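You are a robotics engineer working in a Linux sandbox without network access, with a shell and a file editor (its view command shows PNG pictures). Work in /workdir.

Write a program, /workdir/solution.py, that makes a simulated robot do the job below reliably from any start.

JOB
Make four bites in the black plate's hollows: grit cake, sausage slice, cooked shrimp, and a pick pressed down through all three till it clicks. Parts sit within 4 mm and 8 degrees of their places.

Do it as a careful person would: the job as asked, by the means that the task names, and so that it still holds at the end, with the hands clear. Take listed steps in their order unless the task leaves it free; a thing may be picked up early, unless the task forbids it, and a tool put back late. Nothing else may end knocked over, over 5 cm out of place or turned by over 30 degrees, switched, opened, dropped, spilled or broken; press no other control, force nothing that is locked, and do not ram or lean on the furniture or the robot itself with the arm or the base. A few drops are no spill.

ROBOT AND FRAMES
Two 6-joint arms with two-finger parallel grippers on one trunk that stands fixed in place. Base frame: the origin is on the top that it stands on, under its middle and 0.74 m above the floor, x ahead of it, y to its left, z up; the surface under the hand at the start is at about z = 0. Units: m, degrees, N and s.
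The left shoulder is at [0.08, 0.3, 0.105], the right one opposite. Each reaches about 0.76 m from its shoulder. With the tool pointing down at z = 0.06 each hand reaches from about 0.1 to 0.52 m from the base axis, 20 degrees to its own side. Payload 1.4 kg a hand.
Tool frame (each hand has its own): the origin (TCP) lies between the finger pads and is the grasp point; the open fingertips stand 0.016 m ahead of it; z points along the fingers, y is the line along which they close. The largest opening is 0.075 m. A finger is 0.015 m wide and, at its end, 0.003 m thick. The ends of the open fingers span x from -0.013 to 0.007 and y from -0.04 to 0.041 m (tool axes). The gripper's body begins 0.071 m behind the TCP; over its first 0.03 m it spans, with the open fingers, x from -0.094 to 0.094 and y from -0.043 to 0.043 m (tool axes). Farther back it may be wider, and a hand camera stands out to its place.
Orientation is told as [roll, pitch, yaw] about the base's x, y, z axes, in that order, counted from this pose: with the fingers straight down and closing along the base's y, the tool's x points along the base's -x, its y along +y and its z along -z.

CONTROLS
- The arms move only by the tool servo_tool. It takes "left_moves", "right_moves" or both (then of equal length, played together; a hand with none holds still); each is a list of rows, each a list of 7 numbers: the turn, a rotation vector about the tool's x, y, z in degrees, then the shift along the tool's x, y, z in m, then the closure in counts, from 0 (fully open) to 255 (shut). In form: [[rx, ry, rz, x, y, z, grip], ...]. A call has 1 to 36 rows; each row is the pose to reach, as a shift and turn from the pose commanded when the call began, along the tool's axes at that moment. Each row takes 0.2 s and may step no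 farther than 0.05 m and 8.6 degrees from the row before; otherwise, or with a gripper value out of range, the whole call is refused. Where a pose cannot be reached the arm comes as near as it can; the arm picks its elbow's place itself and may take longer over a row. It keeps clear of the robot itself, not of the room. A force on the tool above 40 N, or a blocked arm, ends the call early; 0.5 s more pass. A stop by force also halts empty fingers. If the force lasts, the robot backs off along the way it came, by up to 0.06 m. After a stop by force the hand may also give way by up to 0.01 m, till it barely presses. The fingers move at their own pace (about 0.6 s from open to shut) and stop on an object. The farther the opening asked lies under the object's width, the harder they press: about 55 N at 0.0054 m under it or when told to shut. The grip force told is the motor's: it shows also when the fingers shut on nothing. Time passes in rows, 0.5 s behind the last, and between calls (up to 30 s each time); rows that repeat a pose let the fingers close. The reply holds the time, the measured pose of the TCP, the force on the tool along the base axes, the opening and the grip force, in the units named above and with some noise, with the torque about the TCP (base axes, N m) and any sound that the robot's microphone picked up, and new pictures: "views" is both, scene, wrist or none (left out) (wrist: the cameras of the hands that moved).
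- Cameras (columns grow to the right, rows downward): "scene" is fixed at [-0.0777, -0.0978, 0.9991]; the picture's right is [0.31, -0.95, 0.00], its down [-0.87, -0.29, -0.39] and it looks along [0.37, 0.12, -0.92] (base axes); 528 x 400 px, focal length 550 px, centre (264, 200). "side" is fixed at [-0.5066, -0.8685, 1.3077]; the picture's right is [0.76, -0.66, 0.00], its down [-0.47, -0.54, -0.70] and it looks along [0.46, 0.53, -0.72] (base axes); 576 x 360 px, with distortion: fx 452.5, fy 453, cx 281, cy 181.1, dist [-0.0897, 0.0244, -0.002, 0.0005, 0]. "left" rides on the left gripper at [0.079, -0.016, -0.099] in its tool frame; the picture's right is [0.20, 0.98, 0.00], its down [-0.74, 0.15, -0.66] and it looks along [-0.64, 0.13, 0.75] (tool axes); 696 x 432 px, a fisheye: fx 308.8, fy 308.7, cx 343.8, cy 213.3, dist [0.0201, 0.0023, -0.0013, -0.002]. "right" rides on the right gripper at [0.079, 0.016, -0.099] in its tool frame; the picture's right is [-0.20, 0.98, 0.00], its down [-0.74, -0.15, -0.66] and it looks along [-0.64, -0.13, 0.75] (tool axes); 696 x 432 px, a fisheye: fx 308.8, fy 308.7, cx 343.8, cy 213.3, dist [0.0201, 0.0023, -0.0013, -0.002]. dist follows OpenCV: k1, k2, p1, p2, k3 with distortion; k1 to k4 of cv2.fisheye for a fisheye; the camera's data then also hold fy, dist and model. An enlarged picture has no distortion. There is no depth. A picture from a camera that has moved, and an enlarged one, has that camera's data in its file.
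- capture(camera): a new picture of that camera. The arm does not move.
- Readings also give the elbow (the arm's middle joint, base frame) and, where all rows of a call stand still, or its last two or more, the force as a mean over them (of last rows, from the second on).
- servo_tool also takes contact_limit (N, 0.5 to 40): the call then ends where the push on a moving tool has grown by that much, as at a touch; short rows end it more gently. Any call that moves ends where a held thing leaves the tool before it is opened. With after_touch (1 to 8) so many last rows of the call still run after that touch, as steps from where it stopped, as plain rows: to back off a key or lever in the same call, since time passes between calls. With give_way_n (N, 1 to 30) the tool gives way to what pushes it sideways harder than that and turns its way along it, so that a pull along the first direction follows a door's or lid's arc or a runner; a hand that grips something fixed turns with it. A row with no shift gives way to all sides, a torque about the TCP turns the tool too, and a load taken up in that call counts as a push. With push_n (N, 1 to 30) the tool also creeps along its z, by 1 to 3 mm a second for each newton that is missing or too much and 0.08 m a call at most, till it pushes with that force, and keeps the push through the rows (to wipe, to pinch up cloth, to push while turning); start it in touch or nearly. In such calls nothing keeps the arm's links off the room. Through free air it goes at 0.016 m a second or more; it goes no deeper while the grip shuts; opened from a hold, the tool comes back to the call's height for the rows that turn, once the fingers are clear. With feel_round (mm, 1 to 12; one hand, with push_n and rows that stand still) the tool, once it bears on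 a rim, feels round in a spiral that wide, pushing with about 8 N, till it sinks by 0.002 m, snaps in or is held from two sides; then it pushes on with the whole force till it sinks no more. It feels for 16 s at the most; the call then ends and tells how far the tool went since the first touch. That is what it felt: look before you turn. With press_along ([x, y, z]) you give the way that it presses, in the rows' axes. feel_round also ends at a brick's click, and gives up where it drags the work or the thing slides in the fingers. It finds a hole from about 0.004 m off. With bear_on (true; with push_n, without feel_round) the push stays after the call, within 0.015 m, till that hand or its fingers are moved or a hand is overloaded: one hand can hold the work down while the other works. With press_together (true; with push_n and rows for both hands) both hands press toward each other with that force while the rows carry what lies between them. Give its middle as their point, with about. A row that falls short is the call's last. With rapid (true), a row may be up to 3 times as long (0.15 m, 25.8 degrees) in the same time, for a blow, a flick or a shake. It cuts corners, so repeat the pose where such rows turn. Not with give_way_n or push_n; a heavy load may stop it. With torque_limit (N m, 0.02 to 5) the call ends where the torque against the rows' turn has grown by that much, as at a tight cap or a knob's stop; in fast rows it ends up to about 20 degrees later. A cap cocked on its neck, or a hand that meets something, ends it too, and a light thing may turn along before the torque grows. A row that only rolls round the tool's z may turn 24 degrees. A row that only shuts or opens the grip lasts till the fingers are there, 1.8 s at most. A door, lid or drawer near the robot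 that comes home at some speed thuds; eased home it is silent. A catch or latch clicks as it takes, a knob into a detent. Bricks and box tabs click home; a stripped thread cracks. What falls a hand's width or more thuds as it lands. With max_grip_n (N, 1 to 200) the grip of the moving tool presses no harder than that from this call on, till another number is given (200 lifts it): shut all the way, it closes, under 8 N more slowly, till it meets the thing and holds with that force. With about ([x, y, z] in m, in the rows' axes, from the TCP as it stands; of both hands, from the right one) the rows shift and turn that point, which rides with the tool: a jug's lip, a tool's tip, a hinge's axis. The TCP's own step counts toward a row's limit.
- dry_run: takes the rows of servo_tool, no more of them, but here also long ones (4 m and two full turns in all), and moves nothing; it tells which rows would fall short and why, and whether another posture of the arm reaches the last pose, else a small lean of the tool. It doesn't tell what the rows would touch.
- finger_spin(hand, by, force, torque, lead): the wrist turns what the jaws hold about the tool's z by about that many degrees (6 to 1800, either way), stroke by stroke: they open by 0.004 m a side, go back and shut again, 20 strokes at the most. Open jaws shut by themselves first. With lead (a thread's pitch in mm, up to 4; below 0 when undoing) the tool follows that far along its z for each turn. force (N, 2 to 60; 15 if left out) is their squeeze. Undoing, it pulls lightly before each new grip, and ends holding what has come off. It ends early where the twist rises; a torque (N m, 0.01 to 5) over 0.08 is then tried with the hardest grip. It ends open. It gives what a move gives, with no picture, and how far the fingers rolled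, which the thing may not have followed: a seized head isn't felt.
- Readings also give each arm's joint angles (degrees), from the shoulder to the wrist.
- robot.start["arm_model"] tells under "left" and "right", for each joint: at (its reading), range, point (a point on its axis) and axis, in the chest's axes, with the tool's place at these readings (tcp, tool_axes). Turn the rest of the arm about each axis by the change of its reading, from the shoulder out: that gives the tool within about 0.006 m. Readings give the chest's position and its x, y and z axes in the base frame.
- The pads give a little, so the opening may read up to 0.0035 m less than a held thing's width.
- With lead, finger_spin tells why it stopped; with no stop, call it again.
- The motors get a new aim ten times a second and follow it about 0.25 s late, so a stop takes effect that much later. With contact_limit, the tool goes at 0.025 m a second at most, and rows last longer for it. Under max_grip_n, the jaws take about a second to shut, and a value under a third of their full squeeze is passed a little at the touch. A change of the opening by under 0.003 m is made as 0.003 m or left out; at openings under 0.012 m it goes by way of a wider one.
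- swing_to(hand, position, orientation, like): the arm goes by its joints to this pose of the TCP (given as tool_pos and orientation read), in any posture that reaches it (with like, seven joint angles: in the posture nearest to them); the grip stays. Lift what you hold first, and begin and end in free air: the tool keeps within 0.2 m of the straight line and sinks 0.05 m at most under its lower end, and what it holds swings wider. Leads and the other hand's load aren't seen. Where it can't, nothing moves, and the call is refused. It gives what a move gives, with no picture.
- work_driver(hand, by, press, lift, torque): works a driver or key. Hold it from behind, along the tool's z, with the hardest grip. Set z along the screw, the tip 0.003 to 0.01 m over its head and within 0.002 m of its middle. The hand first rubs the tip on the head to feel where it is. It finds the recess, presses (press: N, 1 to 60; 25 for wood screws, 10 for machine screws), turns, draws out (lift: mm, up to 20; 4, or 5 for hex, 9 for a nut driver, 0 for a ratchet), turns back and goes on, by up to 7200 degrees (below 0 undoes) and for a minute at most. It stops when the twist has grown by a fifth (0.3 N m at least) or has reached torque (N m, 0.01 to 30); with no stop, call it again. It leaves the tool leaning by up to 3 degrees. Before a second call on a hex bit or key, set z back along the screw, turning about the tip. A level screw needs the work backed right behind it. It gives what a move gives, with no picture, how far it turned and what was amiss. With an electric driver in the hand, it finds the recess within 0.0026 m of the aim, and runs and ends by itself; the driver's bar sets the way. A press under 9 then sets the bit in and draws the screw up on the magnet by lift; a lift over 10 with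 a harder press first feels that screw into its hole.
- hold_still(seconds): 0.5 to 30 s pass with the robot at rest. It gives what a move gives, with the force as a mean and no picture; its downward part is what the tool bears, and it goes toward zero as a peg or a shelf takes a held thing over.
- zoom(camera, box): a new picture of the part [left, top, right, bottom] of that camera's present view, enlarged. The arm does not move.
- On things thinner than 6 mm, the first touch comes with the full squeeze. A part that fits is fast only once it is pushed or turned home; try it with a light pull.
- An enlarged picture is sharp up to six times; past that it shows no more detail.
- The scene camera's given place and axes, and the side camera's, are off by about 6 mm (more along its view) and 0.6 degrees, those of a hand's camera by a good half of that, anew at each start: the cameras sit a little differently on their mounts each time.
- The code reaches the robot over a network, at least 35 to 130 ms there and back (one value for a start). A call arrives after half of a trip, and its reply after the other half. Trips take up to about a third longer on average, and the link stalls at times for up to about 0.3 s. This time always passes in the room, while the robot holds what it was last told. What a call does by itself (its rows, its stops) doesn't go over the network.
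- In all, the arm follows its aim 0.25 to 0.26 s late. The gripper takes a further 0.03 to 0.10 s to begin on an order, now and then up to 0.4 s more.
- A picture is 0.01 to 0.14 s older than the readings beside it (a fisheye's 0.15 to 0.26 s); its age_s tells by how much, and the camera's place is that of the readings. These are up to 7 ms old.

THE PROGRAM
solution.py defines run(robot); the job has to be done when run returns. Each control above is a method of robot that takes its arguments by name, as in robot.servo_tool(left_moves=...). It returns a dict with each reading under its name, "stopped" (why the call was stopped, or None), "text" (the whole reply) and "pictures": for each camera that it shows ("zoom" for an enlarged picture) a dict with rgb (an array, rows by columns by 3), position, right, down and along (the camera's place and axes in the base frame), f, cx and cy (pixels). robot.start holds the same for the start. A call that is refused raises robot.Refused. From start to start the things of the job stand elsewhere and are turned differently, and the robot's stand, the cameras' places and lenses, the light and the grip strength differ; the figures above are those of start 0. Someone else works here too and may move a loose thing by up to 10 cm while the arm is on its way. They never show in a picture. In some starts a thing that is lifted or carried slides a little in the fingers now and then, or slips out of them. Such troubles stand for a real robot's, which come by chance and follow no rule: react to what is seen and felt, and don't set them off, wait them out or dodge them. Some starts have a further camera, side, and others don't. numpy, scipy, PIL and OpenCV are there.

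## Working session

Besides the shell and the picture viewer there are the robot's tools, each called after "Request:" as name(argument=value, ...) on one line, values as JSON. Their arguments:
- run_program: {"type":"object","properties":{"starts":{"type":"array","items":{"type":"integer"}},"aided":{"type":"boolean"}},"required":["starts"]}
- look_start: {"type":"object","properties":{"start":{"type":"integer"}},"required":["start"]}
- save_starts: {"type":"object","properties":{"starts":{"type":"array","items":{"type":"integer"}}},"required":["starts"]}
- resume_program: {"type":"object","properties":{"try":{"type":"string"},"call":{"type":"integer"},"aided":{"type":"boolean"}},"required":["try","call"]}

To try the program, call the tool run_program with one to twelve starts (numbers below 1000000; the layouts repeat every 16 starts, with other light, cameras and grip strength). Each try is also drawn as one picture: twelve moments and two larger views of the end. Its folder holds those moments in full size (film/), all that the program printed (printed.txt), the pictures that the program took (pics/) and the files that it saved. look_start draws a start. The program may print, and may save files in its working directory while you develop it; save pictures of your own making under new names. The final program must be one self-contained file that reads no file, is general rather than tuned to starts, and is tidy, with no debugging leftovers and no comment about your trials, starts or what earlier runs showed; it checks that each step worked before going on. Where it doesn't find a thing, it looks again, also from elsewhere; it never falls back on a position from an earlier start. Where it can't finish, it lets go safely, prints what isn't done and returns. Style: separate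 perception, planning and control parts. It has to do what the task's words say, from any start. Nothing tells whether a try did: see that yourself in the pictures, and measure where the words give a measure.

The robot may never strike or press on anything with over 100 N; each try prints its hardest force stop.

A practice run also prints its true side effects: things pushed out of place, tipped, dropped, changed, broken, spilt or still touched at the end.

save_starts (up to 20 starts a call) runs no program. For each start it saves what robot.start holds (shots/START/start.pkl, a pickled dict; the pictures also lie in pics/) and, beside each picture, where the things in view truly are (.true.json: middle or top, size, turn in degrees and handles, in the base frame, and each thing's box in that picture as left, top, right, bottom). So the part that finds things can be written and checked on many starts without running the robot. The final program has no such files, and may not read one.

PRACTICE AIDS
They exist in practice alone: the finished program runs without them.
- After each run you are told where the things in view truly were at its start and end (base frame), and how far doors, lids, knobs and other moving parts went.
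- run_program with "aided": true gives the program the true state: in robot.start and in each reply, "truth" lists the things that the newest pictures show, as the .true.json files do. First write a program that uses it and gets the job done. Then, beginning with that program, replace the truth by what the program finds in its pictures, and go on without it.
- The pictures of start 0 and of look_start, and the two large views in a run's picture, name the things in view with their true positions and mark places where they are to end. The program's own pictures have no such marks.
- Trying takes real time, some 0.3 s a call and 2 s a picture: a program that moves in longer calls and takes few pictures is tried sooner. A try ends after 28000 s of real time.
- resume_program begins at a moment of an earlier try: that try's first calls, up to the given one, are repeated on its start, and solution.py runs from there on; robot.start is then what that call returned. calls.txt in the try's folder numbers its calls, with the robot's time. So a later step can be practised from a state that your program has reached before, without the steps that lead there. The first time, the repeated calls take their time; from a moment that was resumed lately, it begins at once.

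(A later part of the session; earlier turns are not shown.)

Request:
run_program(starts=[11,27,43,15,10,36,48,51,62,26,31,52], aided=true)

```text
start 11: the program ran to its end; ended at 765 s after 537 calls; force stops 0; side effects: none; picture: runs/064_start11/film.png
truly, at the start (base frame, m): long stoneware plate middle [0.297, -0.121, 0.006], turned -91.0 degrees; grit cake middle [0.072, 0.121, 0.01], turned 5.0 degrees; sausage slice middle [0.257, 0.2, 0.005], turned 128.0 degrees; cooked shrimp middle [0.474, 0.054, 0.011], turned -89.0 degrees; grit cake middle [0.465, 0.225, 0.01], turned -17.0 degrees; sausage slice middle [0.363, 0.315, 0.005], turned -137.0 degrees; cooked shrimp middle [0.462, -0.023, 0.011], turned 1.0 degrees; grit cake middle [0.188, -0.139, 0.01], turned -38.0 degrees; sausage slice middle [0.132, -0.38, 0.005], turned 30.0 degrees; cooked shrimp middle [0.449, -0.099, 0.011], turned 116.0 degrees; grit cake middle [0.169, 0.206, 0.01], turned 176.0 degrees; sausage slice middle [0.43, -0.505, 0.005], turned 161.0 degrees; cooked shrimp middle [0.435, -0.176, 0.011], turned -169.0 degrees; bamboo pick middle [0.243, -0.406, 0.044], turned -88.0 degrees; bamboo pick middle [0.289, -0.404, 0.044], turned -88.0 degrees; bamboo pick middle [0.335, -0.403, 0.044], turned -88.0 degrees
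truly, at the end (base frame, m): long stoneware plate middle [0.297, -0.121, 0.006], turned -91.0 degrees; grit cake middle [0.297, -0.084, 0.017], turned -3.0 degrees; sausage slice middle [0.298, -0.084, 0.032], turned 101.0 degrees; cooked shrimp middle [0.3, -0.007, 0.044], turned 28.0 degrees; grit cake middle [0.296, -0.163, 0.017], turned -75.0 degrees; sausage slice middle [0.3, -0.006, 0.032], turned -134.0 degrees; cooked shrimp middle [0.292, -0.24, 0.044], turned 27.0 degrees; grit cake middle [0.293, -0.239, 0.017], turned -74.0 degrees; sausage slice middle [0.293, -0.239, 0.032], turned 82.0 degrees; cooked shrimp middle [0.296, -0.162, 0.044], turned 27.0 degrees; grit cake middle [0.299, -0.006, 0.017], turned 139.0 degrees; sausage slice middle [0.297, -0.163, 0.032], turned -151.0 degrees; cooked shrimp middle [0.297, -0.085, 0.044], turned 27.0 degrees; bamboo pick middle [0.299, -0.006, 0.05], turned -5.0 degrees; bamboo pick middle [0.293, -0.239, 0.05], turned -50.0 degrees; bamboo pick middle [0.296, -0.163, 0.05], turned -41.0 degrees
  !! 217 305.4 servo_tool [] stopped in row 3 (left hand): the held thing left the tool; 
  !! 376 547.1 servo_tool [] stopped in row 3 (right hand): the held thing left the tool;
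  !! 428 614.5 servo_tool [] stopped in row 3 (right hand): the held thing left the tool;
Bite 1: done.
Bite 2: done.
Bite 3: done.
Bite 4: done.
calls 537 clock 761.8 real 1110 cpu 48

start 27: the program ran to its end; ended at 992 s after 673 calls; force stops 0; side effects: none; picture: runs/064_start27/film.png
truly, at the start (base frame, m): long stoneware plate middle [0.297, -0.121, 0.006], turned -91.0 degrees; grit cake middle [0.072, 0.121, 0.01], turned 5.0 degrees; sausage slice middle [0.257, 0.2, 0.005], turned 128.0 degrees; cooked shrimp middle [0.474, 0.054, 0.011], turned -89.0 degrees; grit cake middle [0.465, 0.225, 0.01], turned -17.0 degrees; sausage slice middle [0.363, 0.315, 0.005], turned -137.0 degrees; cooked shrimp middle [0.462, -0.023, 0.011], turned 1.0 degrees; grit cake middle [0.188, -0.139, 0.01], turned -38.0 degrees; sausage slice middle [0.132, -0.38, 0.005], turned 30.0 degrees; cooked shrimp middle [0.449, -0.099, 0.011], turned 116.0 degrees; grit cake middle [0.169, 0.206, 0.01], turned 176.0 degrees; sausage slice middle [0.43, -0.505, 0.005], turned 161.0 degrees; cooked shrimp middle [0.435, -0.176, 0.011], turned -169.0 degrees; bamboo pick middle [0.243, -0.406, 0.044], turned -88.0 degrees; bamboo pick middle [0.289, -0.404, 0.044], turned -88.0 degrees; bamboo pick middle [0.335, -0.403, 0.044], turned -88.0 degrees
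truly, at the end (base frame, m): long stoneware plate middle [0.297, -0.121, 0.006], turned -91.0 degrees; grit cake middle [0.297, -0.084, 0.017], turned -4.0 degrees; sausage slice middle [0.297, -0.084, 0.032], turned 95.0 degrees; cooked shrimp middle [0.297, -0.084, 0.044], turned 27.0 degrees; grit cake middle [0.295, -0.162, 0.017], turned -65.0 degrees; sausage slice middle [0.299, -0.006, 0.032], turned -155.0 degrees; cooked shrimp middle [0.295, -0.162, 0.044], turned 28.0 degrees; grit cake middle [0.292, -0.239, 0.017], turned -72.0 degrees; sausage slice middle [0.292, -0.239, 0.032], turned -106.0 degrees; cooked shrimp middle [0.294, -0.24, 0.044], turned 26.0 degrees; grit cake middle [0.299, -0.006, 0.017], turned 133.0 degrees; sausage slice middle [0.295, -0.162, 0.032], turned -146.0 degrees; cooked shrimp middle [0.299, -0.006, 0.044], turned 28.0 degrees; bamboo pick middle [0.292, -0.239, 0.05], turned -34.0 degrees; bamboo pick middle [0.295, -0.162, 0.05], turned -23.0 degrees; bamboo pick middle [0.299, -0.006, 0.05], turned -21.0 degrees
  !! 221 326.8 servo_tool [] stopped in row 3 (right hand): the held thing left the tool;
  !! 337 505.7 servo_tool ["right hand out of reach, approached as far as the arm can: row 19 (row 19: the arm would meet the robot's body; short by 0.003 m and 0.0 degrees)"] None
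Setback: the right arm stopped: out of reach.
  !! 466 685.8 servo_tool [] stopped in row 3 (right hand): the held thing left the tool;
  !! 557 827.8 servo_tool [] stopped in row 3 (right hand): the held thing left the tool;
Bite 1: done.
Bite 2: done.
Bite 3: done.
Bite 4: done.
calls 673 clock 988.1 real 1436 cpu 54

start 43: the program ran to its end; ended at 891 s after 600 calls; force stops 0; side effects: none; picture: runs/064_start43/film.png
truly, at the start (base frame, m): long stoneware plate middle [0.297, -0.121, 0.006], turned -91.0 degrees; grit cake middle [0.072, 0.121, 0.01], turned 5.0 degrees; sausage slice middle [0.257, 0.2, 0.005], turned 128.0 degrees; cooked shrimp middle [0.474, 0.054, 0.011], turned -89.0 degrees; grit cake middle [0.465, 0.225, 0.01], turned -17.0 degrees; sausage slice middle [0.363, 0.315, 0.005], turned -137.0 degrees; cooked shrimp middle [0.462, -0.023, 0.011], turned 1.0 degrees; grit cake middle [0.188, -0.139, 0.01], turned -38.0 degrees; sausage slice middle [0.132, -0.38, 0.005], turned 30.0 degrees; cooked shrimp middle [0.449, -0.099, 0.011], turned 116.0 degrees; grit cake middle [0.169, 0.206, 0.01], turned 176.0 degrees; sausage slice middle [0.43, -0.505, 0.005], turned 161.0 degrees; cooked shrimp middle [0.435, -0.176, 0.011], turned -169.0 degrees; bamboo pick middle [0.243, -0.406, 0.044], turned -88.0 degrees; bamboo pick middle [0.289, -0.404, 0.044], turned -88.0 degrees; bamboo pick middle [0.335, -0.403, 0.044], turned -88.0 degrees
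truly, at the end (base frame, m): long stoneware plate middle [0.297, -0.121, 0.006], turned -91.0 degrees; grit cake middle [0.3, -0.007, 0.017], turned -2.0 degrees; sausage slice middle [0.299, -0.007, 0.032], turned 36.0 degrees; cooked shrimp middle [0.299, -0.008, 0.044], turned 29.0 degrees; grit cake middle [0.295, -0.162, 0.017], turned -70.0 degrees; sausage slice middle [0.296, -0.082, 0.032], turned -155.0 degrees; cooked shrimp middle [0.295, -0.24, 0.044], turned 24.0 degrees; grit cake middle [0.295, -0.24, 0.017], turned -75.0 degrees; sausage slice middle [0.295, -0.24, 0.032], turned 88.0 degrees; cooked shrimp middle [0.297, -0.162, 0.044], turned 27.0 degrees; grit cake middle [0.296, -0.083, 0.017], turned -12.0 degrees; sausage slice middle [0.295, -0.162, 0.032], turned -146.0 degrees; cooked shrimp middle [0.298, -0.084, 0.044], turned 25.0 degrees; bamboo pick middle [0.3, -0.007, 0.05], turned -4.0 degrees; bamboo pick middle [0.295, -0.24, 0.05], turned -50.0 degrees; bamboo pick middle [0.295, -0.162, 0.05], turned -39.0 degrees
  !! 237 349.9 servo_tool [] stopped in row 3 (left hand): the held thing left the tool; 
  !! 309 468.4 servo_tool [] stopped in row 3 (right hand): the held thing left the tool;
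  !! 400 605.9 servo_tool [] stopped in row 3 (right hand): the held thing left the tool;
Setback: a shrimp is no longer where it was.
Bite 1: done.
Bite 2: done.
Bite 3: done.
Bite 4: done.
calls 600 clock 887.2 real 1301 cpu 62

start 15: the program ran to its end; ended at 743 s after 768 calls; force stops 0; side effects: none; picture: runs/064_start15/film.png
truly, at the start (base frame, m): long stoneware plate middle [0.205, 0.079, 0.006], turned -84.0 degrees; grit cake middle [0.065, 0.465, 0.01], turned -43.0 degrees; sausage slice middle [-0.029, 0.32, 0.005], turned -78.0 degrees; cooked shrimp middle [0.367, 0.249, 0.011], turned -85.0 degrees; grit cake middle [0.238, 0.444, 0.01], turned -86.0 degrees; sausage slice middle [0.563, 0.392, 0.005], turned -164.0 degrees; cooked shrimp middle [0.361, 0.171, 0.011], turned 5.0 degrees; grit cake middle [0.298, 0.357, 0.01], turned 32.0 degrees; sausage slice middle [0.073, 0.116, 0.005], turned -66.0 degrees; cooked shrimp middle [0.354, 0.095, 0.011], turned 120.0 degrees; grit cake middle [0.354, 0.528, 0.01], turned -81.0 degrees; sausage slice middle [0.209, -0.22, 0.005], turned 180.0 degrees; cooked shrimp middle [0.346, 0.017, 0.011], turned -165.0 degrees; bamboo pick middle [0.314, -0.183, 0.044], turned -81.0 degrees; bamboo pick middle [0.36, -0.175, 0.044], turned -81.0 degrees; bamboo pick middle [0.405, -0.168, 0.044], turned -81.0 degrees
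truly, at the end (base frame, m): long stoneware plate middle [0.205, 0.079, 0.006], turned -84.0 degrees; grit cake middle [0.21, 0.04, 0.017], turned 153.0 degrees; sausage slice middle [-0.019, 0.241, 0.005], turned -74.0 degrees; cooked shrimp middle [0.193, 0.196, 0.044], turned 36.0 degrees; grit cake middle [0.2, 0.119, 0.017], turned -170.0 degrees; sausage slice middle [0.201, 0.118, 0.032], turned -73.0 degrees; cooked shrimp middle [0.361, 0.171, 0.011], turned 5.0 degrees; grit cake middle [0.218, -0.037, 0.017], turned -16.0 degrees; sausage slice middle [0.192, 0.195, 0.032], turned -44.0 degrees; cooked shrimp middle [0.354, 0.095, 0.011], turned 120.0 degrees; grit cake middle [0.192, 0.196, 0.017], turned -83.0 degrees; sausage slice middle [0.21, 0.041, 0.032], turned -114.0 degrees; cooked shrimp middle [0.346, 0.017, 0.011], turned -165.0 degrees; bamboo pick middle [0.192, 0.196, 0.05], turned -33.0 degrees; bamboo pick middle [0.36, -0.175, 0.044], turned -81.0 degrees; bamboo pick middle [0.405, -0.168, 0.044], turned -81.0 degrees
Setback: a sausage slice is no longer where it was.
  !! 495 456.9 servo_tool [] stopped in row 3 (left hand): the held thing left the tool; 
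  !! 526 500.5 servo_tool [] stopped in row 3 (left hand): the held thing left the tool; 
Setback: a sausage slice lies out of reach.
Setback: a sausage slice lies out of reach.
Setback: a sausage slice lies out of reach.
Setback: a sausage slice lies out of reach.
Setback: a sausage slice lies out of reach.
Setback: a sausage slice lies out of reach.
Setback: a sausage slice lies out of reach.
Bite 1: done.
Bite 2: not done, it lacks: shrimp, pick.
Bite 3: not done, it lacks: shrimp, pick.
Bite 4: not done, it lacks: sausage slice, shrimp, pick.
calls 768 clock 695.8 real 1193 cpu 149

start 10: the program ran to its end; ended at 927 s after 612 calls; force stops 0; side effects: none; picture: runs/064_start10/film.png
truly, at the start (base frame, m): long stoneware plate middle [0.312, 0.102, 0.006], turned -91.0 degrees; grit cake middle [0.12, 0.061, 0.01], turned -157.0 degrees; sausage slice middle [0.499, 0.37, 0.005], turned 165.0 degrees; cooked shrimp middle [0.435, 0.238, 0.011], turned -72.0 degrees; grit cake middle [0.608, 0.382, 0.01], turned -63.0 degrees; sausage slice middle [0.373, 0.441, 0.005], turned 173.0 degrees; cooked shrimp middle [0.448, 0.161, 0.011], turned 18.0 degrees; grit cake middle [0.207, 0.198, 0.01], turned -53.0 degrees; sausage slice middle [0.137, -0.172, 0.005], turned 26.0 degrees; cooked shrimp middle [0.458, 0.085, 0.011], turned 133.0 degrees; grit cake middle [0.305, 0.363, 0.01], turned -21.0 degrees; sausage slice middle [0.182, -0.04, 0.005], turned 154.0 degrees; cooked shrimp middle [0.469, 0.008, 0.011], turned -152.0 degrees; bamboo pick middle [0.36, -0.175, 0.044], turned -79.0 degrees; bamboo pick middle [0.405, -0.166, 0.044], turned -79.0 degrees; bamboo pick middle [0.45, -0.157, 0.044], turned -79.0 degrees
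truly, at the end (base frame, m): long stoneware plate middle [0.312, 0.102, 0.006], turned -91.0 degrees; grit cake middle [0.313, 0.141, 0.017], turned -137.0 degrees; sausage slice middle [0.315, 0.221, 0.032], turned 150.0 degrees; cooked shrimp middle [0.309, 0.061, 0.044], turned 27.0 degrees; grit cake middle [0.308, -0.016, 0.017], turned -68.0 degrees; sausage slice middle [0.313, 0.142, 0.032], turned 26.0 degrees; cooked shrimp middle [0.308, -0.015, 0.044], turned 26.0 degrees; grit cake middle [0.31, 0.061, 0.017], turned -71.0 degrees; sausage slice middle [0.31, 0.061, 0.032], turned 50.0 degrees; cooked shrimp middle [0.315, 0.22, 0.044], turned 25.0 degrees; grit cake middle [0.314, 0.221, 0.017], turned -39.0 degrees; sausage slice middle [0.308, -0.015, 0.032], turned 136.0 degrees; cooked shrimp middle [0.312, 0.141, 0.044], turned 27.0 degrees; bamboo pick middle [0.314, 0.221, 0.05], turned -7.0 degrees; bamboo pick middle [0.31, 0.061, 0.05], turned -46.0 degrees; bamboo pick middle [0.308, -0.016, 0.05], turned -52.0 degrees
  !! 293 443.5 servo_tool [] stopped in row 3 (left hand): the held thing left the tool; 
  !! 385 583.2 servo_tool [] stopped in row 3 (left hand): the held thing left the tool; 
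  !! 410 615.5 servo_tool [] stopped in row 3 (left hand): the held thing left the tool; 
  !! 443 670.3 servo_tool [] stopped in row 3 (right hand): the held thing left the tool;
  !! 473 717.0 servo_tool [] stopped in row 3 (left hand): the held thing left the tool; 
Bite 1: done.
Bite 2: done.
Bite 3: done.
Bite 4: done.
calls 612 clock 924.0 real 1347 cpu 51

start 36: the program ran to its end; ended at 1432 s after 1120 calls; force stops 0; side effects: none; picture: runs/064_start36/film.png
truly, at the start (base frame, m): long stoneware plate middle [0.293, -0.161, 0.006], turned -91.0 degrees; grit cake middle [0.462, 0.164, 0.01], turned 90.0 degrees; sausage slice middle [0.093, 0.03, 0.005], turned 29.0 degrees; cooked shrimp middle [0.463, -0.081, 0.011], turned -85.0 degrees; grit cake middle [0.079, -0.107, 0.01], turned -98.0 degrees; sausage slice middle [0.336, 0.057, 0.005], turned 68.0 degrees; cooked shrimp middle [0.458, -0.159, 0.011], turned 5.0 degrees; grit cake middle [0.607, 0.098, 0.01], turned 66.0 degrees; sausage slice middle [0.256, -0.571, 0.005], turned 0.0 degrees; cooked shrimp middle [0.451, -0.235, 0.011], turned 120.0 degrees; grit cake middle [0.34, 0.175, 0.01], turned -27.0 degrees; sausage slice middle [0.615, -0.477, 0.005], turned 44.0 degrees; cooked shrimp middle [0.444, -0.313, 0.011], turned -165.0 degrees; bamboo pick middle [0.319, -0.491, 0.044], turned -101.0 degrees; bamboo pick middle [0.364, -0.5, 0.044], turned -101.0 degrees; bamboo pick middle [0.409, -0.509, 0.044], turned -101.0 degrees
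truly, at the end (base frame, m): long stoneware plate middle [0.293, -0.161, 0.006], turned -91.0 degrees; grit cake middle [0.297, -0.044, 0.017], turned 58.0 degrees; sausage slice middle [0.289, -0.278, 0.032], turned 67.0 degrees; cooked shrimp middle [0.293, -0.202, 0.044], turned 31.0 degrees; grit cake middle [0.29, -0.278, 0.017], turned -111.0 degrees; sausage slice middle [0.297, -0.043, 0.032], turned 42.0 degrees; cooked shrimp middle [0.297, -0.045, 0.044], turned 27.0 degrees; grit cake middle [0.292, -0.202, 0.017], turned 42.0 degrees; sausage slice middle [0.292, -0.202, 0.032], turned 85.0 degrees; cooked shrimp middle [0.291, -0.28, 0.044], turned 27.0 degrees; grit cake middle [0.293, -0.124, 0.017], turned -67.0 degrees; sausage slice middle [0.293, -0.124, 0.032], turned 81.0 degrees; cooked shrimp middle [0.292, -0.125, 0.044], turned 27.0 degrees; bamboo pick middle [0.292, -0.202, 0.05], turned -50.0 degrees; bamboo pick middle [0.293, -0.124, 0.05], turned -38.0 degrees; bamboo pick middle [0.29, -0.278, 0.05], turned -68.0 degrees
Setback: the fingers did not get round a grit cake.
Setback: the fingers did not get round a sausage slice.
Setback: the shrimp has left the fingers.
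Setback: a shrimp is no longer where it was.
  !! 663 792.5 servo_tool ['heard: thud'] None
Setback: a shrimp is no longer where it was.
  !! 761 894.6 servo_tool [] stopped in row 3 (right hand): the held thing left the tool;
  !! 932 1146.8 servo_tool [] stopped in row 3 (right hand): the held thing left the tool;
Bite 1: done.
Bite 2: done.
Bite 3: done.
Bite 4: done.
calls 1120 clock 1428.9 real 2439 cpu 254

start 48: the program ran to its end; ended at 899 s after 592 calls; force stops 0; side effects: none; picture: runs/064_start48/film.png
truly, at the start (base frame, m): long stoneware plate middle [0.274, 0.011, 0.006], turned -92.0 degrees; grit cake middle [0.212, 0.391, 0.01], turned 170.0 degrees; sausage slice middle [0.097, 0.176, 0.005], turned -150.0 degrees; cooked shrimp middle [0.407, 0.193, 0.011], turned -83.0 degrees; grit cake middle [0.114, 0.072, 0.01], turned 99.0 degrees; sausage slice middle [0.378, 0.432, 0.005], turned -38.0 degrees; cooked shrimp middle [0.404, 0.115, 0.011], turned 7.0 degrees; grit cake middle [0.249, 0.272, 0.01], turned -54.0 degrees; sausage slice middle [0.161, -0.103, 0.005], turned -109.0 degrees; cooked shrimp middle [0.399, 0.039, 0.011], turned 122.0 degrees; grit cake middle [-0.003, 0.154, 0.01], turned -169.0 degrees; sausage slice middle [0.157, -0.295, 0.005], turned -13.0 degrees; cooked shrimp middle [0.393, -0.04, 0.011], turned -163.0 degrees; bamboo pick middle [0.245, -0.213, 0.044], turned -123.0 degrees; bamboo pick middle [0.283, -0.238, 0.044], turned -123.0 degrees; bamboo pick middle [0.322, -0.263, 0.044], turned -123.0 degrees
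truly, at the end (base frame, m): long stoneware plate middle [0.274, 0.011, 0.006], turned -92.0 degrees; grit cake middle [0.278, 0.128, 0.017], turned 136.0 degrees; sausage slice middle [0.276, 0.048, 0.032], turned -169.0 degrees; cooked shrimp middle [0.28, 0.128, 0.044], turned 27.0 degrees; grit cake middle [0.269, -0.108, 0.017], turned 131.0 degrees; sausage slice middle [0.279, 0.129, 0.032], turned -81.0 degrees; cooked shrimp middle [0.273, -0.028, 0.044], turned 27.0 degrees; grit cake middle [0.272, -0.029, 0.017], turned -106.0 degrees; sausage slice middle [0.273, -0.029, 0.032], turned -123.0 degrees; cooked shrimp middle [0.268, -0.107, 0.044], turned 27.0 degrees; grit cake middle [0.276, 0.048, 0.017], turned -48.0 degrees; sausage slice middle [0.269, -0.107, 0.032], turned -24.0 degrees; cooked shrimp middle [0.275, 0.047, 0.044], turned 27.0 degrees; bamboo pick middle [0.269, -0.108, 0.05], turned -106.0 degrees; bamboo pick middle [0.272, -0.029, 0.05], turned -88.0 degrees; bamboo pick middle [0.276, 0.048, 0.05], turned -82.0 degrees
  !! 220 337.2 servo_tool [] stopped in row 3 (left hand): the held thing left the tool; 
  !! 376 569.8 servo_tool [] stopped in row 3 (left hand): the held thing left the tool; 
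Bite 1: done.
Bite 2: done.
Bite 3: done.
Bite 4: done.
calls 592 clock 895.9 real 1340 cpu 46

start 51: the program ran to its end; ended at 899 s after 605 calls; force stops 0; side effects: none; picture: runs/064_start51/film.png
truly, at the start (base frame, m): long stoneware plate middle [0.197, 0.023, 0.006], turned -87.0 degrees; grit cake middle [0.339, 0.359, 0.01], turned 1.0 degrees; sausage slice middle [0.496, 0.322, 0.005], turned 147.0 degrees; cooked shrimp middle [0.329, 0.157, 0.011], turned -72.0 degrees; grit cake middle [0.189, 0.343, 0.01], turned -121.0 degrees; sausage slice middle [0.187, 0.238, 0.005], turned -35.0 degrees; cooked shrimp middle [0.341, 0.08, 0.011], turned 18.0 degrees; grit cake middle [0.068, 0.135, 0.01], turned -108.0 degrees; sausage slice middle [0.086, 0.049, 0.005], turned -150.0 degrees; cooked shrimp middle [0.35, 0.004, 0.011], turned 133.0 degrees; grit cake middle [0.317, 0.462, 0.01], turned 35.0 degrees; sausage slice middle [0.007, -0.095, 0.005], turned 85.0 degrees; cooked shrimp middle [0.36, -0.074, 0.011], turned -152.0 degrees; bamboo pick middle [0.229, -0.247, 0.044], turned -68.0 degrees; bamboo pick middle [0.272, -0.229, 0.044], turned -68.0 degrees; bamboo pick middle [0.315, -0.212, 0.044], turned -68.0 degrees
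truly, at the end (base frame, m): long stoneware plate middle [0.197, 0.023, 0.006], turned -87.0 degrees; grit cake middle [0.203, -0.095, 0.017], turned -91.0 degrees; sausage slice middle [0.193, 0.061, 0.032], turned 23.0 degrees; cooked shrimp middle [0.197, -0.018, 0.044], turned 33.0 degrees; grit cake middle [0.191, 0.138, 0.017], turned -144.0 degrees; sausage slice middle [0.191, 0.138, 0.032], turned -94.0 degrees; cooked shrimp middle [0.19, 0.139, 0.044], turned 33.0 degrees; grit cake middle [0.198, -0.018, 0.017], turned -132.0 degrees; sausage slice middle [0.204, -0.095, 0.032], turned -64.0 degrees; cooked shrimp middle [0.205, -0.096, 0.044], turned 32.0 degrees; grit cake middle [0.194, 0.062, 0.017], turned 7.0 degrees; sausage slice middle [0.198, -0.018, 0.032], turned -13.0 degrees; cooked shrimp middle [0.193, 0.062, 0.044], turned 32.0 degrees; bamboo pick middle [0.203, -0.095, 0.05], turned -17.0 degrees; bamboo pick middle [0.191, 0.138, 0.05], turned -20.0 degrees; bamboo pick middle [0.194, 0.062, 0.05], turned -15.0 degrees
  !! 306 452.5 servo_tool [] stopped in row 3 (right hand): the held thing left the tool;
  !! 405 605.4 servo_tool [] stopped in row 3 (right hand): the held thing left the tool;
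  !! 458 675.8 servo_tool [] stopped in row 3 (right hand): the held thing left the tool;
Bite 1: done.
Bite 2: done.
Bite 3: done.
Bite 4: done.
calls 605 clock 896.1 real 1294 cpu 73

start 62: the program ran to its end; ended at 789 s after 535 calls; force stops 0; side effects: none; picture: runs/064_start62/film.png
truly, at the start (base frame, m): long stoneware plate middle [0.333, 0.044, 0.006], turned -89.0 degrees; grit cake middle [0.072, 0.133, 0.01], turned 27.0 degrees; sausage slice middle [0.564, 0.268, 0.005], turned -180.0 degrees; cooked shrimp middle [0.472, 0.151, 0.011], turned -81.0 degrees; grit cake middle [0.47, 0.261, 0.01], turned 6.0 degrees; sausage slice middle [0.392, 0.323, 0.005], turned -116.0 degrees; cooked shrimp middle [0.472, 0.073, 0.011], turned 9.0 degrees; grit cake middle [0.2, 0.104, 0.01], turned 173.0 degrees; sausage slice middle [0.057, -0.119, 0.005], turned 37.0 degrees; cooked shrimp middle [0.47, -0.004, 0.011], turned 124.0 degrees; grit cake middle [0.288, 0.294, 0.01], turned -16.0 degrees; sausage slice middle [0.37, -0.352, 0.005], turned 8.0 degrees; cooked shrimp middle [0.467, -0.082, 0.011], turned -161.0 degrees; bamboo pick middle [0.252, -0.161, 0.044], turned -98.0 degrees; bamboo pick middle [0.298, -0.168, 0.044], turned -98.0 degrees; bamboo pick middle [0.343, -0.175, 0.044], turned -98.0 degrees
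truly, at the end (base frame, m): long stoneware plate middle [0.333, 0.044, 0.006], turned -89.0 degrees; grit cake middle [0.334, 0.081, 0.017], turned 27.0 degrees; sausage slice middle [0.333, 0.082, 0.032], turned 180.0 degrees; cooked shrimp middle [0.333, 0.081, 0.044], turned 30.0 degrees; grit cake middle [0.333, 0.003, 0.017], turned -33.0 degrees; sausage slice middle [0.331, 0.161, 0.032], turned -151.0 degrees; cooked shrimp middle [0.331, 0.161, 0.044], turned 29.0 degrees; grit cake middle [0.332, -0.074, 0.017], turned 147.0 degrees; sausage slice middle [0.332, -0.074, 0.032], turned 141.0 degrees; cooked shrimp middle [0.332, -0.074, 0.044], turned 29.0 degrees; grit cake middle [0.331, 0.162, 0.017], turned -50.0 degrees; sausage slice middle [0.334, 0.003, 0.032], turned 68.0 degrees; cooked shrimp middle [0.333, 0.002, 0.044], turned 29.0 degrees; bamboo pick middle [0.331, 0.162, 0.05], turned -59.0 degrees; bamboo pick middle [0.334, 0.081, 0.05], turned -76.0 degrees; bamboo pick middle [0.332, -0.074, 0.05], turned -85.0 degrees
  !! 389 568.1 servo_tool [] stopped in row 3 (left hand): the held thing left the tool; 
Bite 1: done.
Bite 2: done.
Bite 3: done.
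Bite 4: done.
calls 535 clock 785.6 real 1138 cpu 48

start 26: the program ran to its end; ended at 1368 s after 952 calls; force stops 0; side effects: none; picture: runs/064_start26/film.png
truly, at the start (base frame, m): long stoneware plate middle [0.312, 0.102, 0.006], turned -91.0 degrees; grit cake middle [0.12, 0.061, 0.01], turned -157.0 degrees; sausage slice middle [0.499, 0.37, 0.005], turned 165.0 degrees; cooked shrimp middle [0.435, 0.238, 0.011], turned -72.0 degrees; grit cake middle [0.608, 0.382, 0.01], turned -63.0 degrees; sausage slice middle [0.373, 0.441, 0.005], turned 173.0 degrees; cooked shrimp middle [0.448, 0.161, 0.011], turned 18.0 degrees; grit cake middle [0.207, 0.198, 0.01], turned -53.0 degrees; sausage slice middle [0.137, -0.172, 0.005], turned 26.0 degrees; cooked shrimp middle [0.458, 0.085, 0.011], turned 133.0 degrees; grit cake middle [0.305, 0.363, 0.01], turned -21.0 degrees; sausage slice middle [0.182, -0.04, 0.005], turned 154.0 degrees; cooked shrimp middle [0.469, 0.008, 0.011], turned -152.0 degrees; bamboo pick middle [0.36, -0.175, 0.044], turned -79.0 degrees; bamboo pick middle [0.405, -0.166, 0.044], turned -79.0 degrees; bamboo pick middle [0.45, -0.157, 0.044], turned -79.0 degrees
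truly, at the end (base frame, m): long stoneware plate middle [0.312, 0.102, 0.006], turned -91.0 degrees; grit cake middle [0.314, 0.14, 0.017], turned -138.0 degrees; sausage slice middle [0.311, 0.063, 0.032], turned 162.0 degrees; cooked shrimp middle [0.314, 0.14, 0.044], turned 28.0 degrees; grit cake middle [0.308, -0.016, 0.017], turned -67.0 degrees; sausage slice middle [0.313, 0.218, 0.032], turned 152.0 degrees; cooked shrimp middle [0.312, 0.064, 0.044], turned 28.0 degrees; grit cake middle [0.312, 0.062, 0.017], turned -70.0 degrees; sausage slice middle [0.308, -0.016, 0.032], turned -35.0 degrees; cooked shrimp middle [0.309, -0.015, 0.044], turned 28.0 degrees; grit cake middle [0.312, 0.218, 0.017], turned -44.0 degrees; sausage slice middle [0.314, 0.14, 0.032], turned 68.0 degrees; cooked shrimp middle [0.315, 0.216, 0.044], turned 28.0 degrees; bamboo pick middle [0.314, 0.14, 0.05], turned -23.0 degrees; bamboo pick middle [0.308, -0.016, 0.05], turned -61.0 degrees; bamboo pick middle [0.312, 0.218, 0.05], turned -63.0 degrees
  !! 238 348.1 servo_tool [] stopped in row 3 (left hand): the held thing left the tool; 
  !! 286 418.1 servo_tool ["left hand out of reach, approached as far as the arm can: row 3 (row 3: the arm would meet the robot's body; short by 0.005 m and 1.0 degrees)"] None
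Setback: the left arm stopped: out of reach.
  !! 379 548.2 servo_tool [] stopped in row 3 (left hand): the held thing left the tool; 
  !! 408 581.8 servo_tool [] stopped in row 3 (left hand): the held thing left the tool; 
  !! 498 702.5 servo_tool [] stopped in row 3 (left hand): the held thing left the tool; 
  !! 533 758.9 servo_tool [] stopped in row 3 (right hand): the held thing left the tool;
  !! 565 809.5 servo_tool [] stopped in row 3 (left hand): the held thing left the tool; 
  !! 720 1039.4 servo_tool [] stopped in row 3 (left hand): the held thing left the tool; 
  !! 749 1079.2 servo_tool [] stopped in row 3 (left hand): the held thing left the tool; 
  !! 776 1113.5 servo_tool [] stopped in row 3 (left hand): the held thing left the tool; 
  !! 813 1167.3 servo_tool [] stopped in row 3 (left hand): the held thing left the tool; 
Bite 1: done.
Bite 2: done.
Bite 3: done.
Bite 4: done.
calls 952 clock 1365.4 real 2057 cpu 74

start 31: the program ran to its end; ended at 1111 s after 753 calls; force stops 0; side effects: none; picture: runs/064_start31/film.png
truly, at the start (base frame, m): long stoneware plate middle [0.205, 0.079, 0.006], turned -84.0 degrees; grit cake middle [0.065, 0.465, 0.01], turned -43.0 degrees; sausage slice middle [-0.029, 0.32, 0.005], turned -78.0 degrees; cooked shrimp middle [0.367, 0.249, 0.011], turned -85.0 degrees; grit cake middle [0.238, 0.444, 0.01], turned -86.0 degrees; sausage slice middle [0.563, 0.392, 0.005], turned -164.0 degrees; cooked shrimp middle [0.361, 0.171, 0.011], turned 5.0 degrees; grit cake middle [0.298, 0.357, 0.01], turned 32.0 degrees; sausage slice middle [0.073, 0.116, 0.005], turned -66.0 degrees; cooked shrimp middle [0.354, 0.095, 0.011], turned 120.0 degrees; grit cake middle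 [0.354, 0.528, 0.01], turned -81.0 degrees; sausage slice middle [0.209, -0.22, 0.005], turned 180.0 degrees; cooked shrimp middle [0.346, 0.017, 0.011], turned -165.0 degrees; bamboo pick middle [0.314, -0.183, 0.044], turned -81.0 degrees; bamboo pick middle [0.36, -0.175, 0.044], turned -81.0 degrees; bamboo pick middle [0.405, -0.168, 0.044], turned -81.0 degrees
truly, at the end (base frame, m): long stoneware plate middle [0.205, 0.079, 0.006], turned -84.0 degrees; grit cake middle [0.2, 0.116, 0.017], turned 170.0 degrees; sausage slice middle [0.2, 0.117, 0.032], turned -91.0 degrees; cooked shrimp middle [0.21, 0.037, 0.044], turned 35.0 degrees; grit cake middle [0.216, -0.039, 0.017], turned 175.0 degrees; sausage slice middle [0.192, 0.196, 0.032], turned -43.0 degrees; cooked shrimp middle [0.193, 0.196, 0.044], turned 36.0 degrees; grit cake middle [0.21, 0.038, 0.017], turned -10.0 degrees; sausage slice middle [0.216, -0.039, 0.032], turned -92.0 degrees; cooked shrimp middle [0.201, 0.117, 0.044], turned 34.0 degrees; grit cake middle [0.192, 0.196, 0.017], turned -85.0 degrees; sausage slice middle [0.209, 0.038, 0.032], turned -114.0 degrees; cooked shrimp middle [0.216, -0.039, 0.044], turned 35.0 degrees; bamboo pick middle [0.192, 0.196, 0.05], turned -27.0 degrees; bamboo pick middle [0.2, 0.116, 0.05], turned -36.0 degrees; bamboo pick middle [0.21, 0.038, 0.05], turned -40.0 degrees
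  !! 292 394.5 servo_tool [] stopped in row 3 (left hand): the held thing left the tool; 
  !! 320 441.5 servo_tool [] stopped in row 3 (left hand): the held thing left the tool; 
  !! 454 648.1 servo_tool ["left hand out of reach, approached as far as the arm can: row 4 (row 4: the arm would meet the robot's body; short by 0.009 m and 0.0 degrees)"] None
Setback: the left arm stopped: out of reach.
  !! 552 791.5 servo_tool [] stopped in row 3 (right hand): the held thing left the tool;
  !! 588 853.9 servo_tool [] stopped in row 3 (left hand): the held thing left the tool; 
  !! 613 887.3 servo_tool [] stopped in row 3 (left hand): the held thing left the tool; 
Bite 1: done.
Bite 2: done.
Bite 3: done.
Bite 4: done.
calls 753 clock 1107.3 real 1622 cpu 83

start 52: the program ran to its end; ended at 807 s after 565 calls; force stops 0; side effects: none; picture: runs/064_start52/film.png
truly, at the start (base frame, m): long stoneware plate middle [0.293, -0.161, 0.006], turned -91.0 degrees; grit cake middle [0.462, 0.164, 0.01], turned 90.0 degrees; sausage slice middle [0.093, 0.03, 0.005], turned 29.0 degrees; cooked shrimp middle [0.463, -0.081, 0.011], turned -85.0 degrees; grit cake middle [0.079, -0.107, 0.01], turned -98.0 degrees; sausage slice middle [0.336, 0.057, 0.005], turned 68.0 degrees; cooked shrimp middle [0.458, -0.159, 0.011], turned 5.0 degrees; grit cake middle [0.607, 0.098, 0.01], turned 66.0 degrees; sausage slice middle [0.256, -0.571, 0.005], turned 0.0 degrees; cooked shrimp middle [0.451, -0.235, 0.011], turned 120.0 degrees; grit cake middle [0.34, 0.175, 0.01], turned -27.0 degrees; sausage slice middle [0.615, -0.477, 0.005], turned 44.0 degrees; cooked shrimp middle [0.444, -0.313, 0.011], turned -165.0 degrees; bamboo pick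 middle [0.319, -0.491, 0.044], turned -101.0 degrees; bamboo pick middle [0.364, -0.5, 0.044], turned -101.0 degrees; bamboo pick middle [0.409, -0.509, 0.044], turned -101.0 degrees
truly, at the end (base frame, m): long stoneware plate middle [0.293, -0.161, 0.006], turned -91.0 degrees; grit cake middle [0.296, -0.047, 0.017], turned 61.0 degrees; sausage slice middle [0.293, -0.124, 0.032], turned 26.0 degrees; cooked shrimp middle [0.293, -0.202, 0.044], turned 29.0 degrees; grit cake middle [0.288, -0.277, 0.017], turned -111.0 degrees; sausage slice middle [0.292, -0.202, 0.032], turned 46.0 degrees; cooked shrimp middle [0.294, -0.124, 0.044], turned 26.0 degrees; grit cake middle [0.292, -0.202, 0.017], turned 53.0 degrees; sausage slice middle [0.288, -0.278, 0.032], turned 62.0 degrees; cooked shrimp middle [0.289, -0.279, 0.044], turned 27.0 degrees; grit cake middle [0.293, -0.124, 0.017], turned -66.0 degrees; sausage slice middle [0.296, -0.046, 0.032], turned 74.0 degrees; cooked shrimp middle [0.294, -0.046, 0.044], turned 27.0 degrees; bamboo pick middle [0.293, -0.124, 0.05], turned -31.0 degrees; bamboo pick middle [0.296, -0.047, 0.05], turned -24.0 degrees; bamboo pick middle [0.288, -0.277, 0.05], turned -68.0 degrees
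  !! 243 366.7 servo_tool [] stopped in row 3 (right hand): the held thing left the tool;
  !! 270 400.7 servo_tool [] stopped in row 3 (right hand): the held thing left the tool;
  !! 402 588.5 servo_tool [] stopped in row 3 (right hand): the held thing left the tool;
Bite 1: done.
Bite 2: done.
Bite 3: done.
Bite 4: done.
calls 565 clock 803.6 real 1142 cpu 44
```

```bash
cd /workdir && grep -E "MOVE|PLACED|SETBACK|NOWAY|BARRED|TILTED|survey|LEFT" runs/064_start15/trace.txt | cut -c1-170 | head -90
```

```text
27 14 survey plate [0.217 0.088 -0.000] -82.9 card [0.450 0.110 0.000] [4, 3, 4, 4] spots 12
228 186 MOVE grit cake left [0.251 0.454 0.000] -> 1 cost 0.0 lean -7
232 199 LEFT LOOSE grit cake 1 [-320.1 73.3 -0.6] 
254 231 PLACED grit cake 1 [-0.7 -0.7 7.0] 
254 231 MOVE grit cake left [0.078 0.474 -0.000] -> 2 cost 0.0 lean -7
258 241 LEFT LOOSE grit cake 2 [-438.9 -97.0 -0.9] 
279 273 PLACED grit cake 2 [0.3 0.8 7.0] 
279 273 MOVE grit cake left [0.311 0.367 -0.000] -> 3 cost 0.0 lean -7
283 279 LEFT LOOSE grit cake 3 [-383.6 123.8 -0.4] 
305 310 PLACED grit cake 3 [-0.2 -0.1 7.0] 
305 310 MOVE grit cake left [0.366 0.539 0.000] -> 0 cost 0.5 lean 10
309 318 LEFT LOOSE grit cake 0 [-314.3 196.5 -1.3] 
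328 343 PLACED grit cake 0 [-0.1 -1.0 7.0] 
328 343 MOVE sausage slice left [-0.020 0.326 -0.000] -> 0 cost 2.0 lean 20
332 353 SETBACK a sausage slice is no longer where it was
364 365 survey plate [0.217 0.088 -0.000] -83.0 card [0.450 0.110 0.000] [0, 3, 4, 4] spots 12
486 437 MOVE sausage slice left [0.087 0.126 0.000] -> 0 cost 0.1 lean -7
489 449 LEFT LOOSE sausage slice 0 [66.6 -126.7 -0.3] 
514 481 PLACED sausage slice 0 [1.1 -0.0 27.0] 
514 481 MOVE shrimp left [0.380 0.259 0.004] -> 0 cost 0.2 lean 0
518 489 LEFT LOOSE shrimp 0 [-33.8 180.1 3.7] -120.2
541 520 PLACED shrimp 0 [-0.6 0.5 37.0] 0.5
541 520 MOVE pick left [0.328 -0.174 0.005] -> 0 cost 0.6 lean -35
545 526 LEFT LOOSE pick 0 [388.8 79.5 5.0] 
569 563 PLACED pick 0 [0.5 -0.4 11.0] 
573 568 MOVE sausage slice right [0.223 -0.210 -0.000] -> 2 cost 0.0 lean -7
580 584 LEFT LOOSE sausage slice 2 [258.7 -25.3 0.9] 
608 619 PLACED sausage slice 2 [0.1 1.0 27.0] 
608 619 MOVE sausage slice left [0.576 0.403 -0.000] -> 1 cost 2.2 lean 28
615 635 LEFT LOOSE sausage slice 1 [-232.6 390.4 -0.2] 
645 683 PLACED sausage slice 1 [0.3 0.1 27.0] 
645 683 SETBACK a sausage slice lies out of reach
670 696 survey plate [0.218 0.088 -0.000] -83.2 card [0.450 0.110 0.000] [0, 1, 3, 3] spots 12
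670 696 SETBACK a sausage slice lies out of reach
690 696 survey plate [0.218 0.088 -0.000] -83.2 card [0.450 0.110 0.000] [0, 1, 3, 3] spots 12
690 696 SETBACK a sausage slice lies out of reach
709 696 survey plate [0.218 0.088 -0.000] -83.3 card [0.450 0.110 0.000] [0, 1, 3, 3] spots 12
709 696 SETBACK a sausage slice lies out of reach
730 696 survey plate [0.218 0.088 -0.000] -83.2 card [0.450 0.110 0.000] [0, 1, 3, 3] spots 12
730 696 SETBACK a sausage slice lies out of reach
748 696 survey plate [0.218 0.088 -0.000] -83.2 card [0.450 0.110 0.000] [0, 1, 3, 3] spots 12
748 696 SETBACK a sausage slice lies out of reach
768 696 survey plate [0.218 0.088 -0.000] -83.2 card [0.450 0.110 0.000] [0, 1, 3, 3] spots 12
768 696 SETBACK a sausage slice lies out of reach
```

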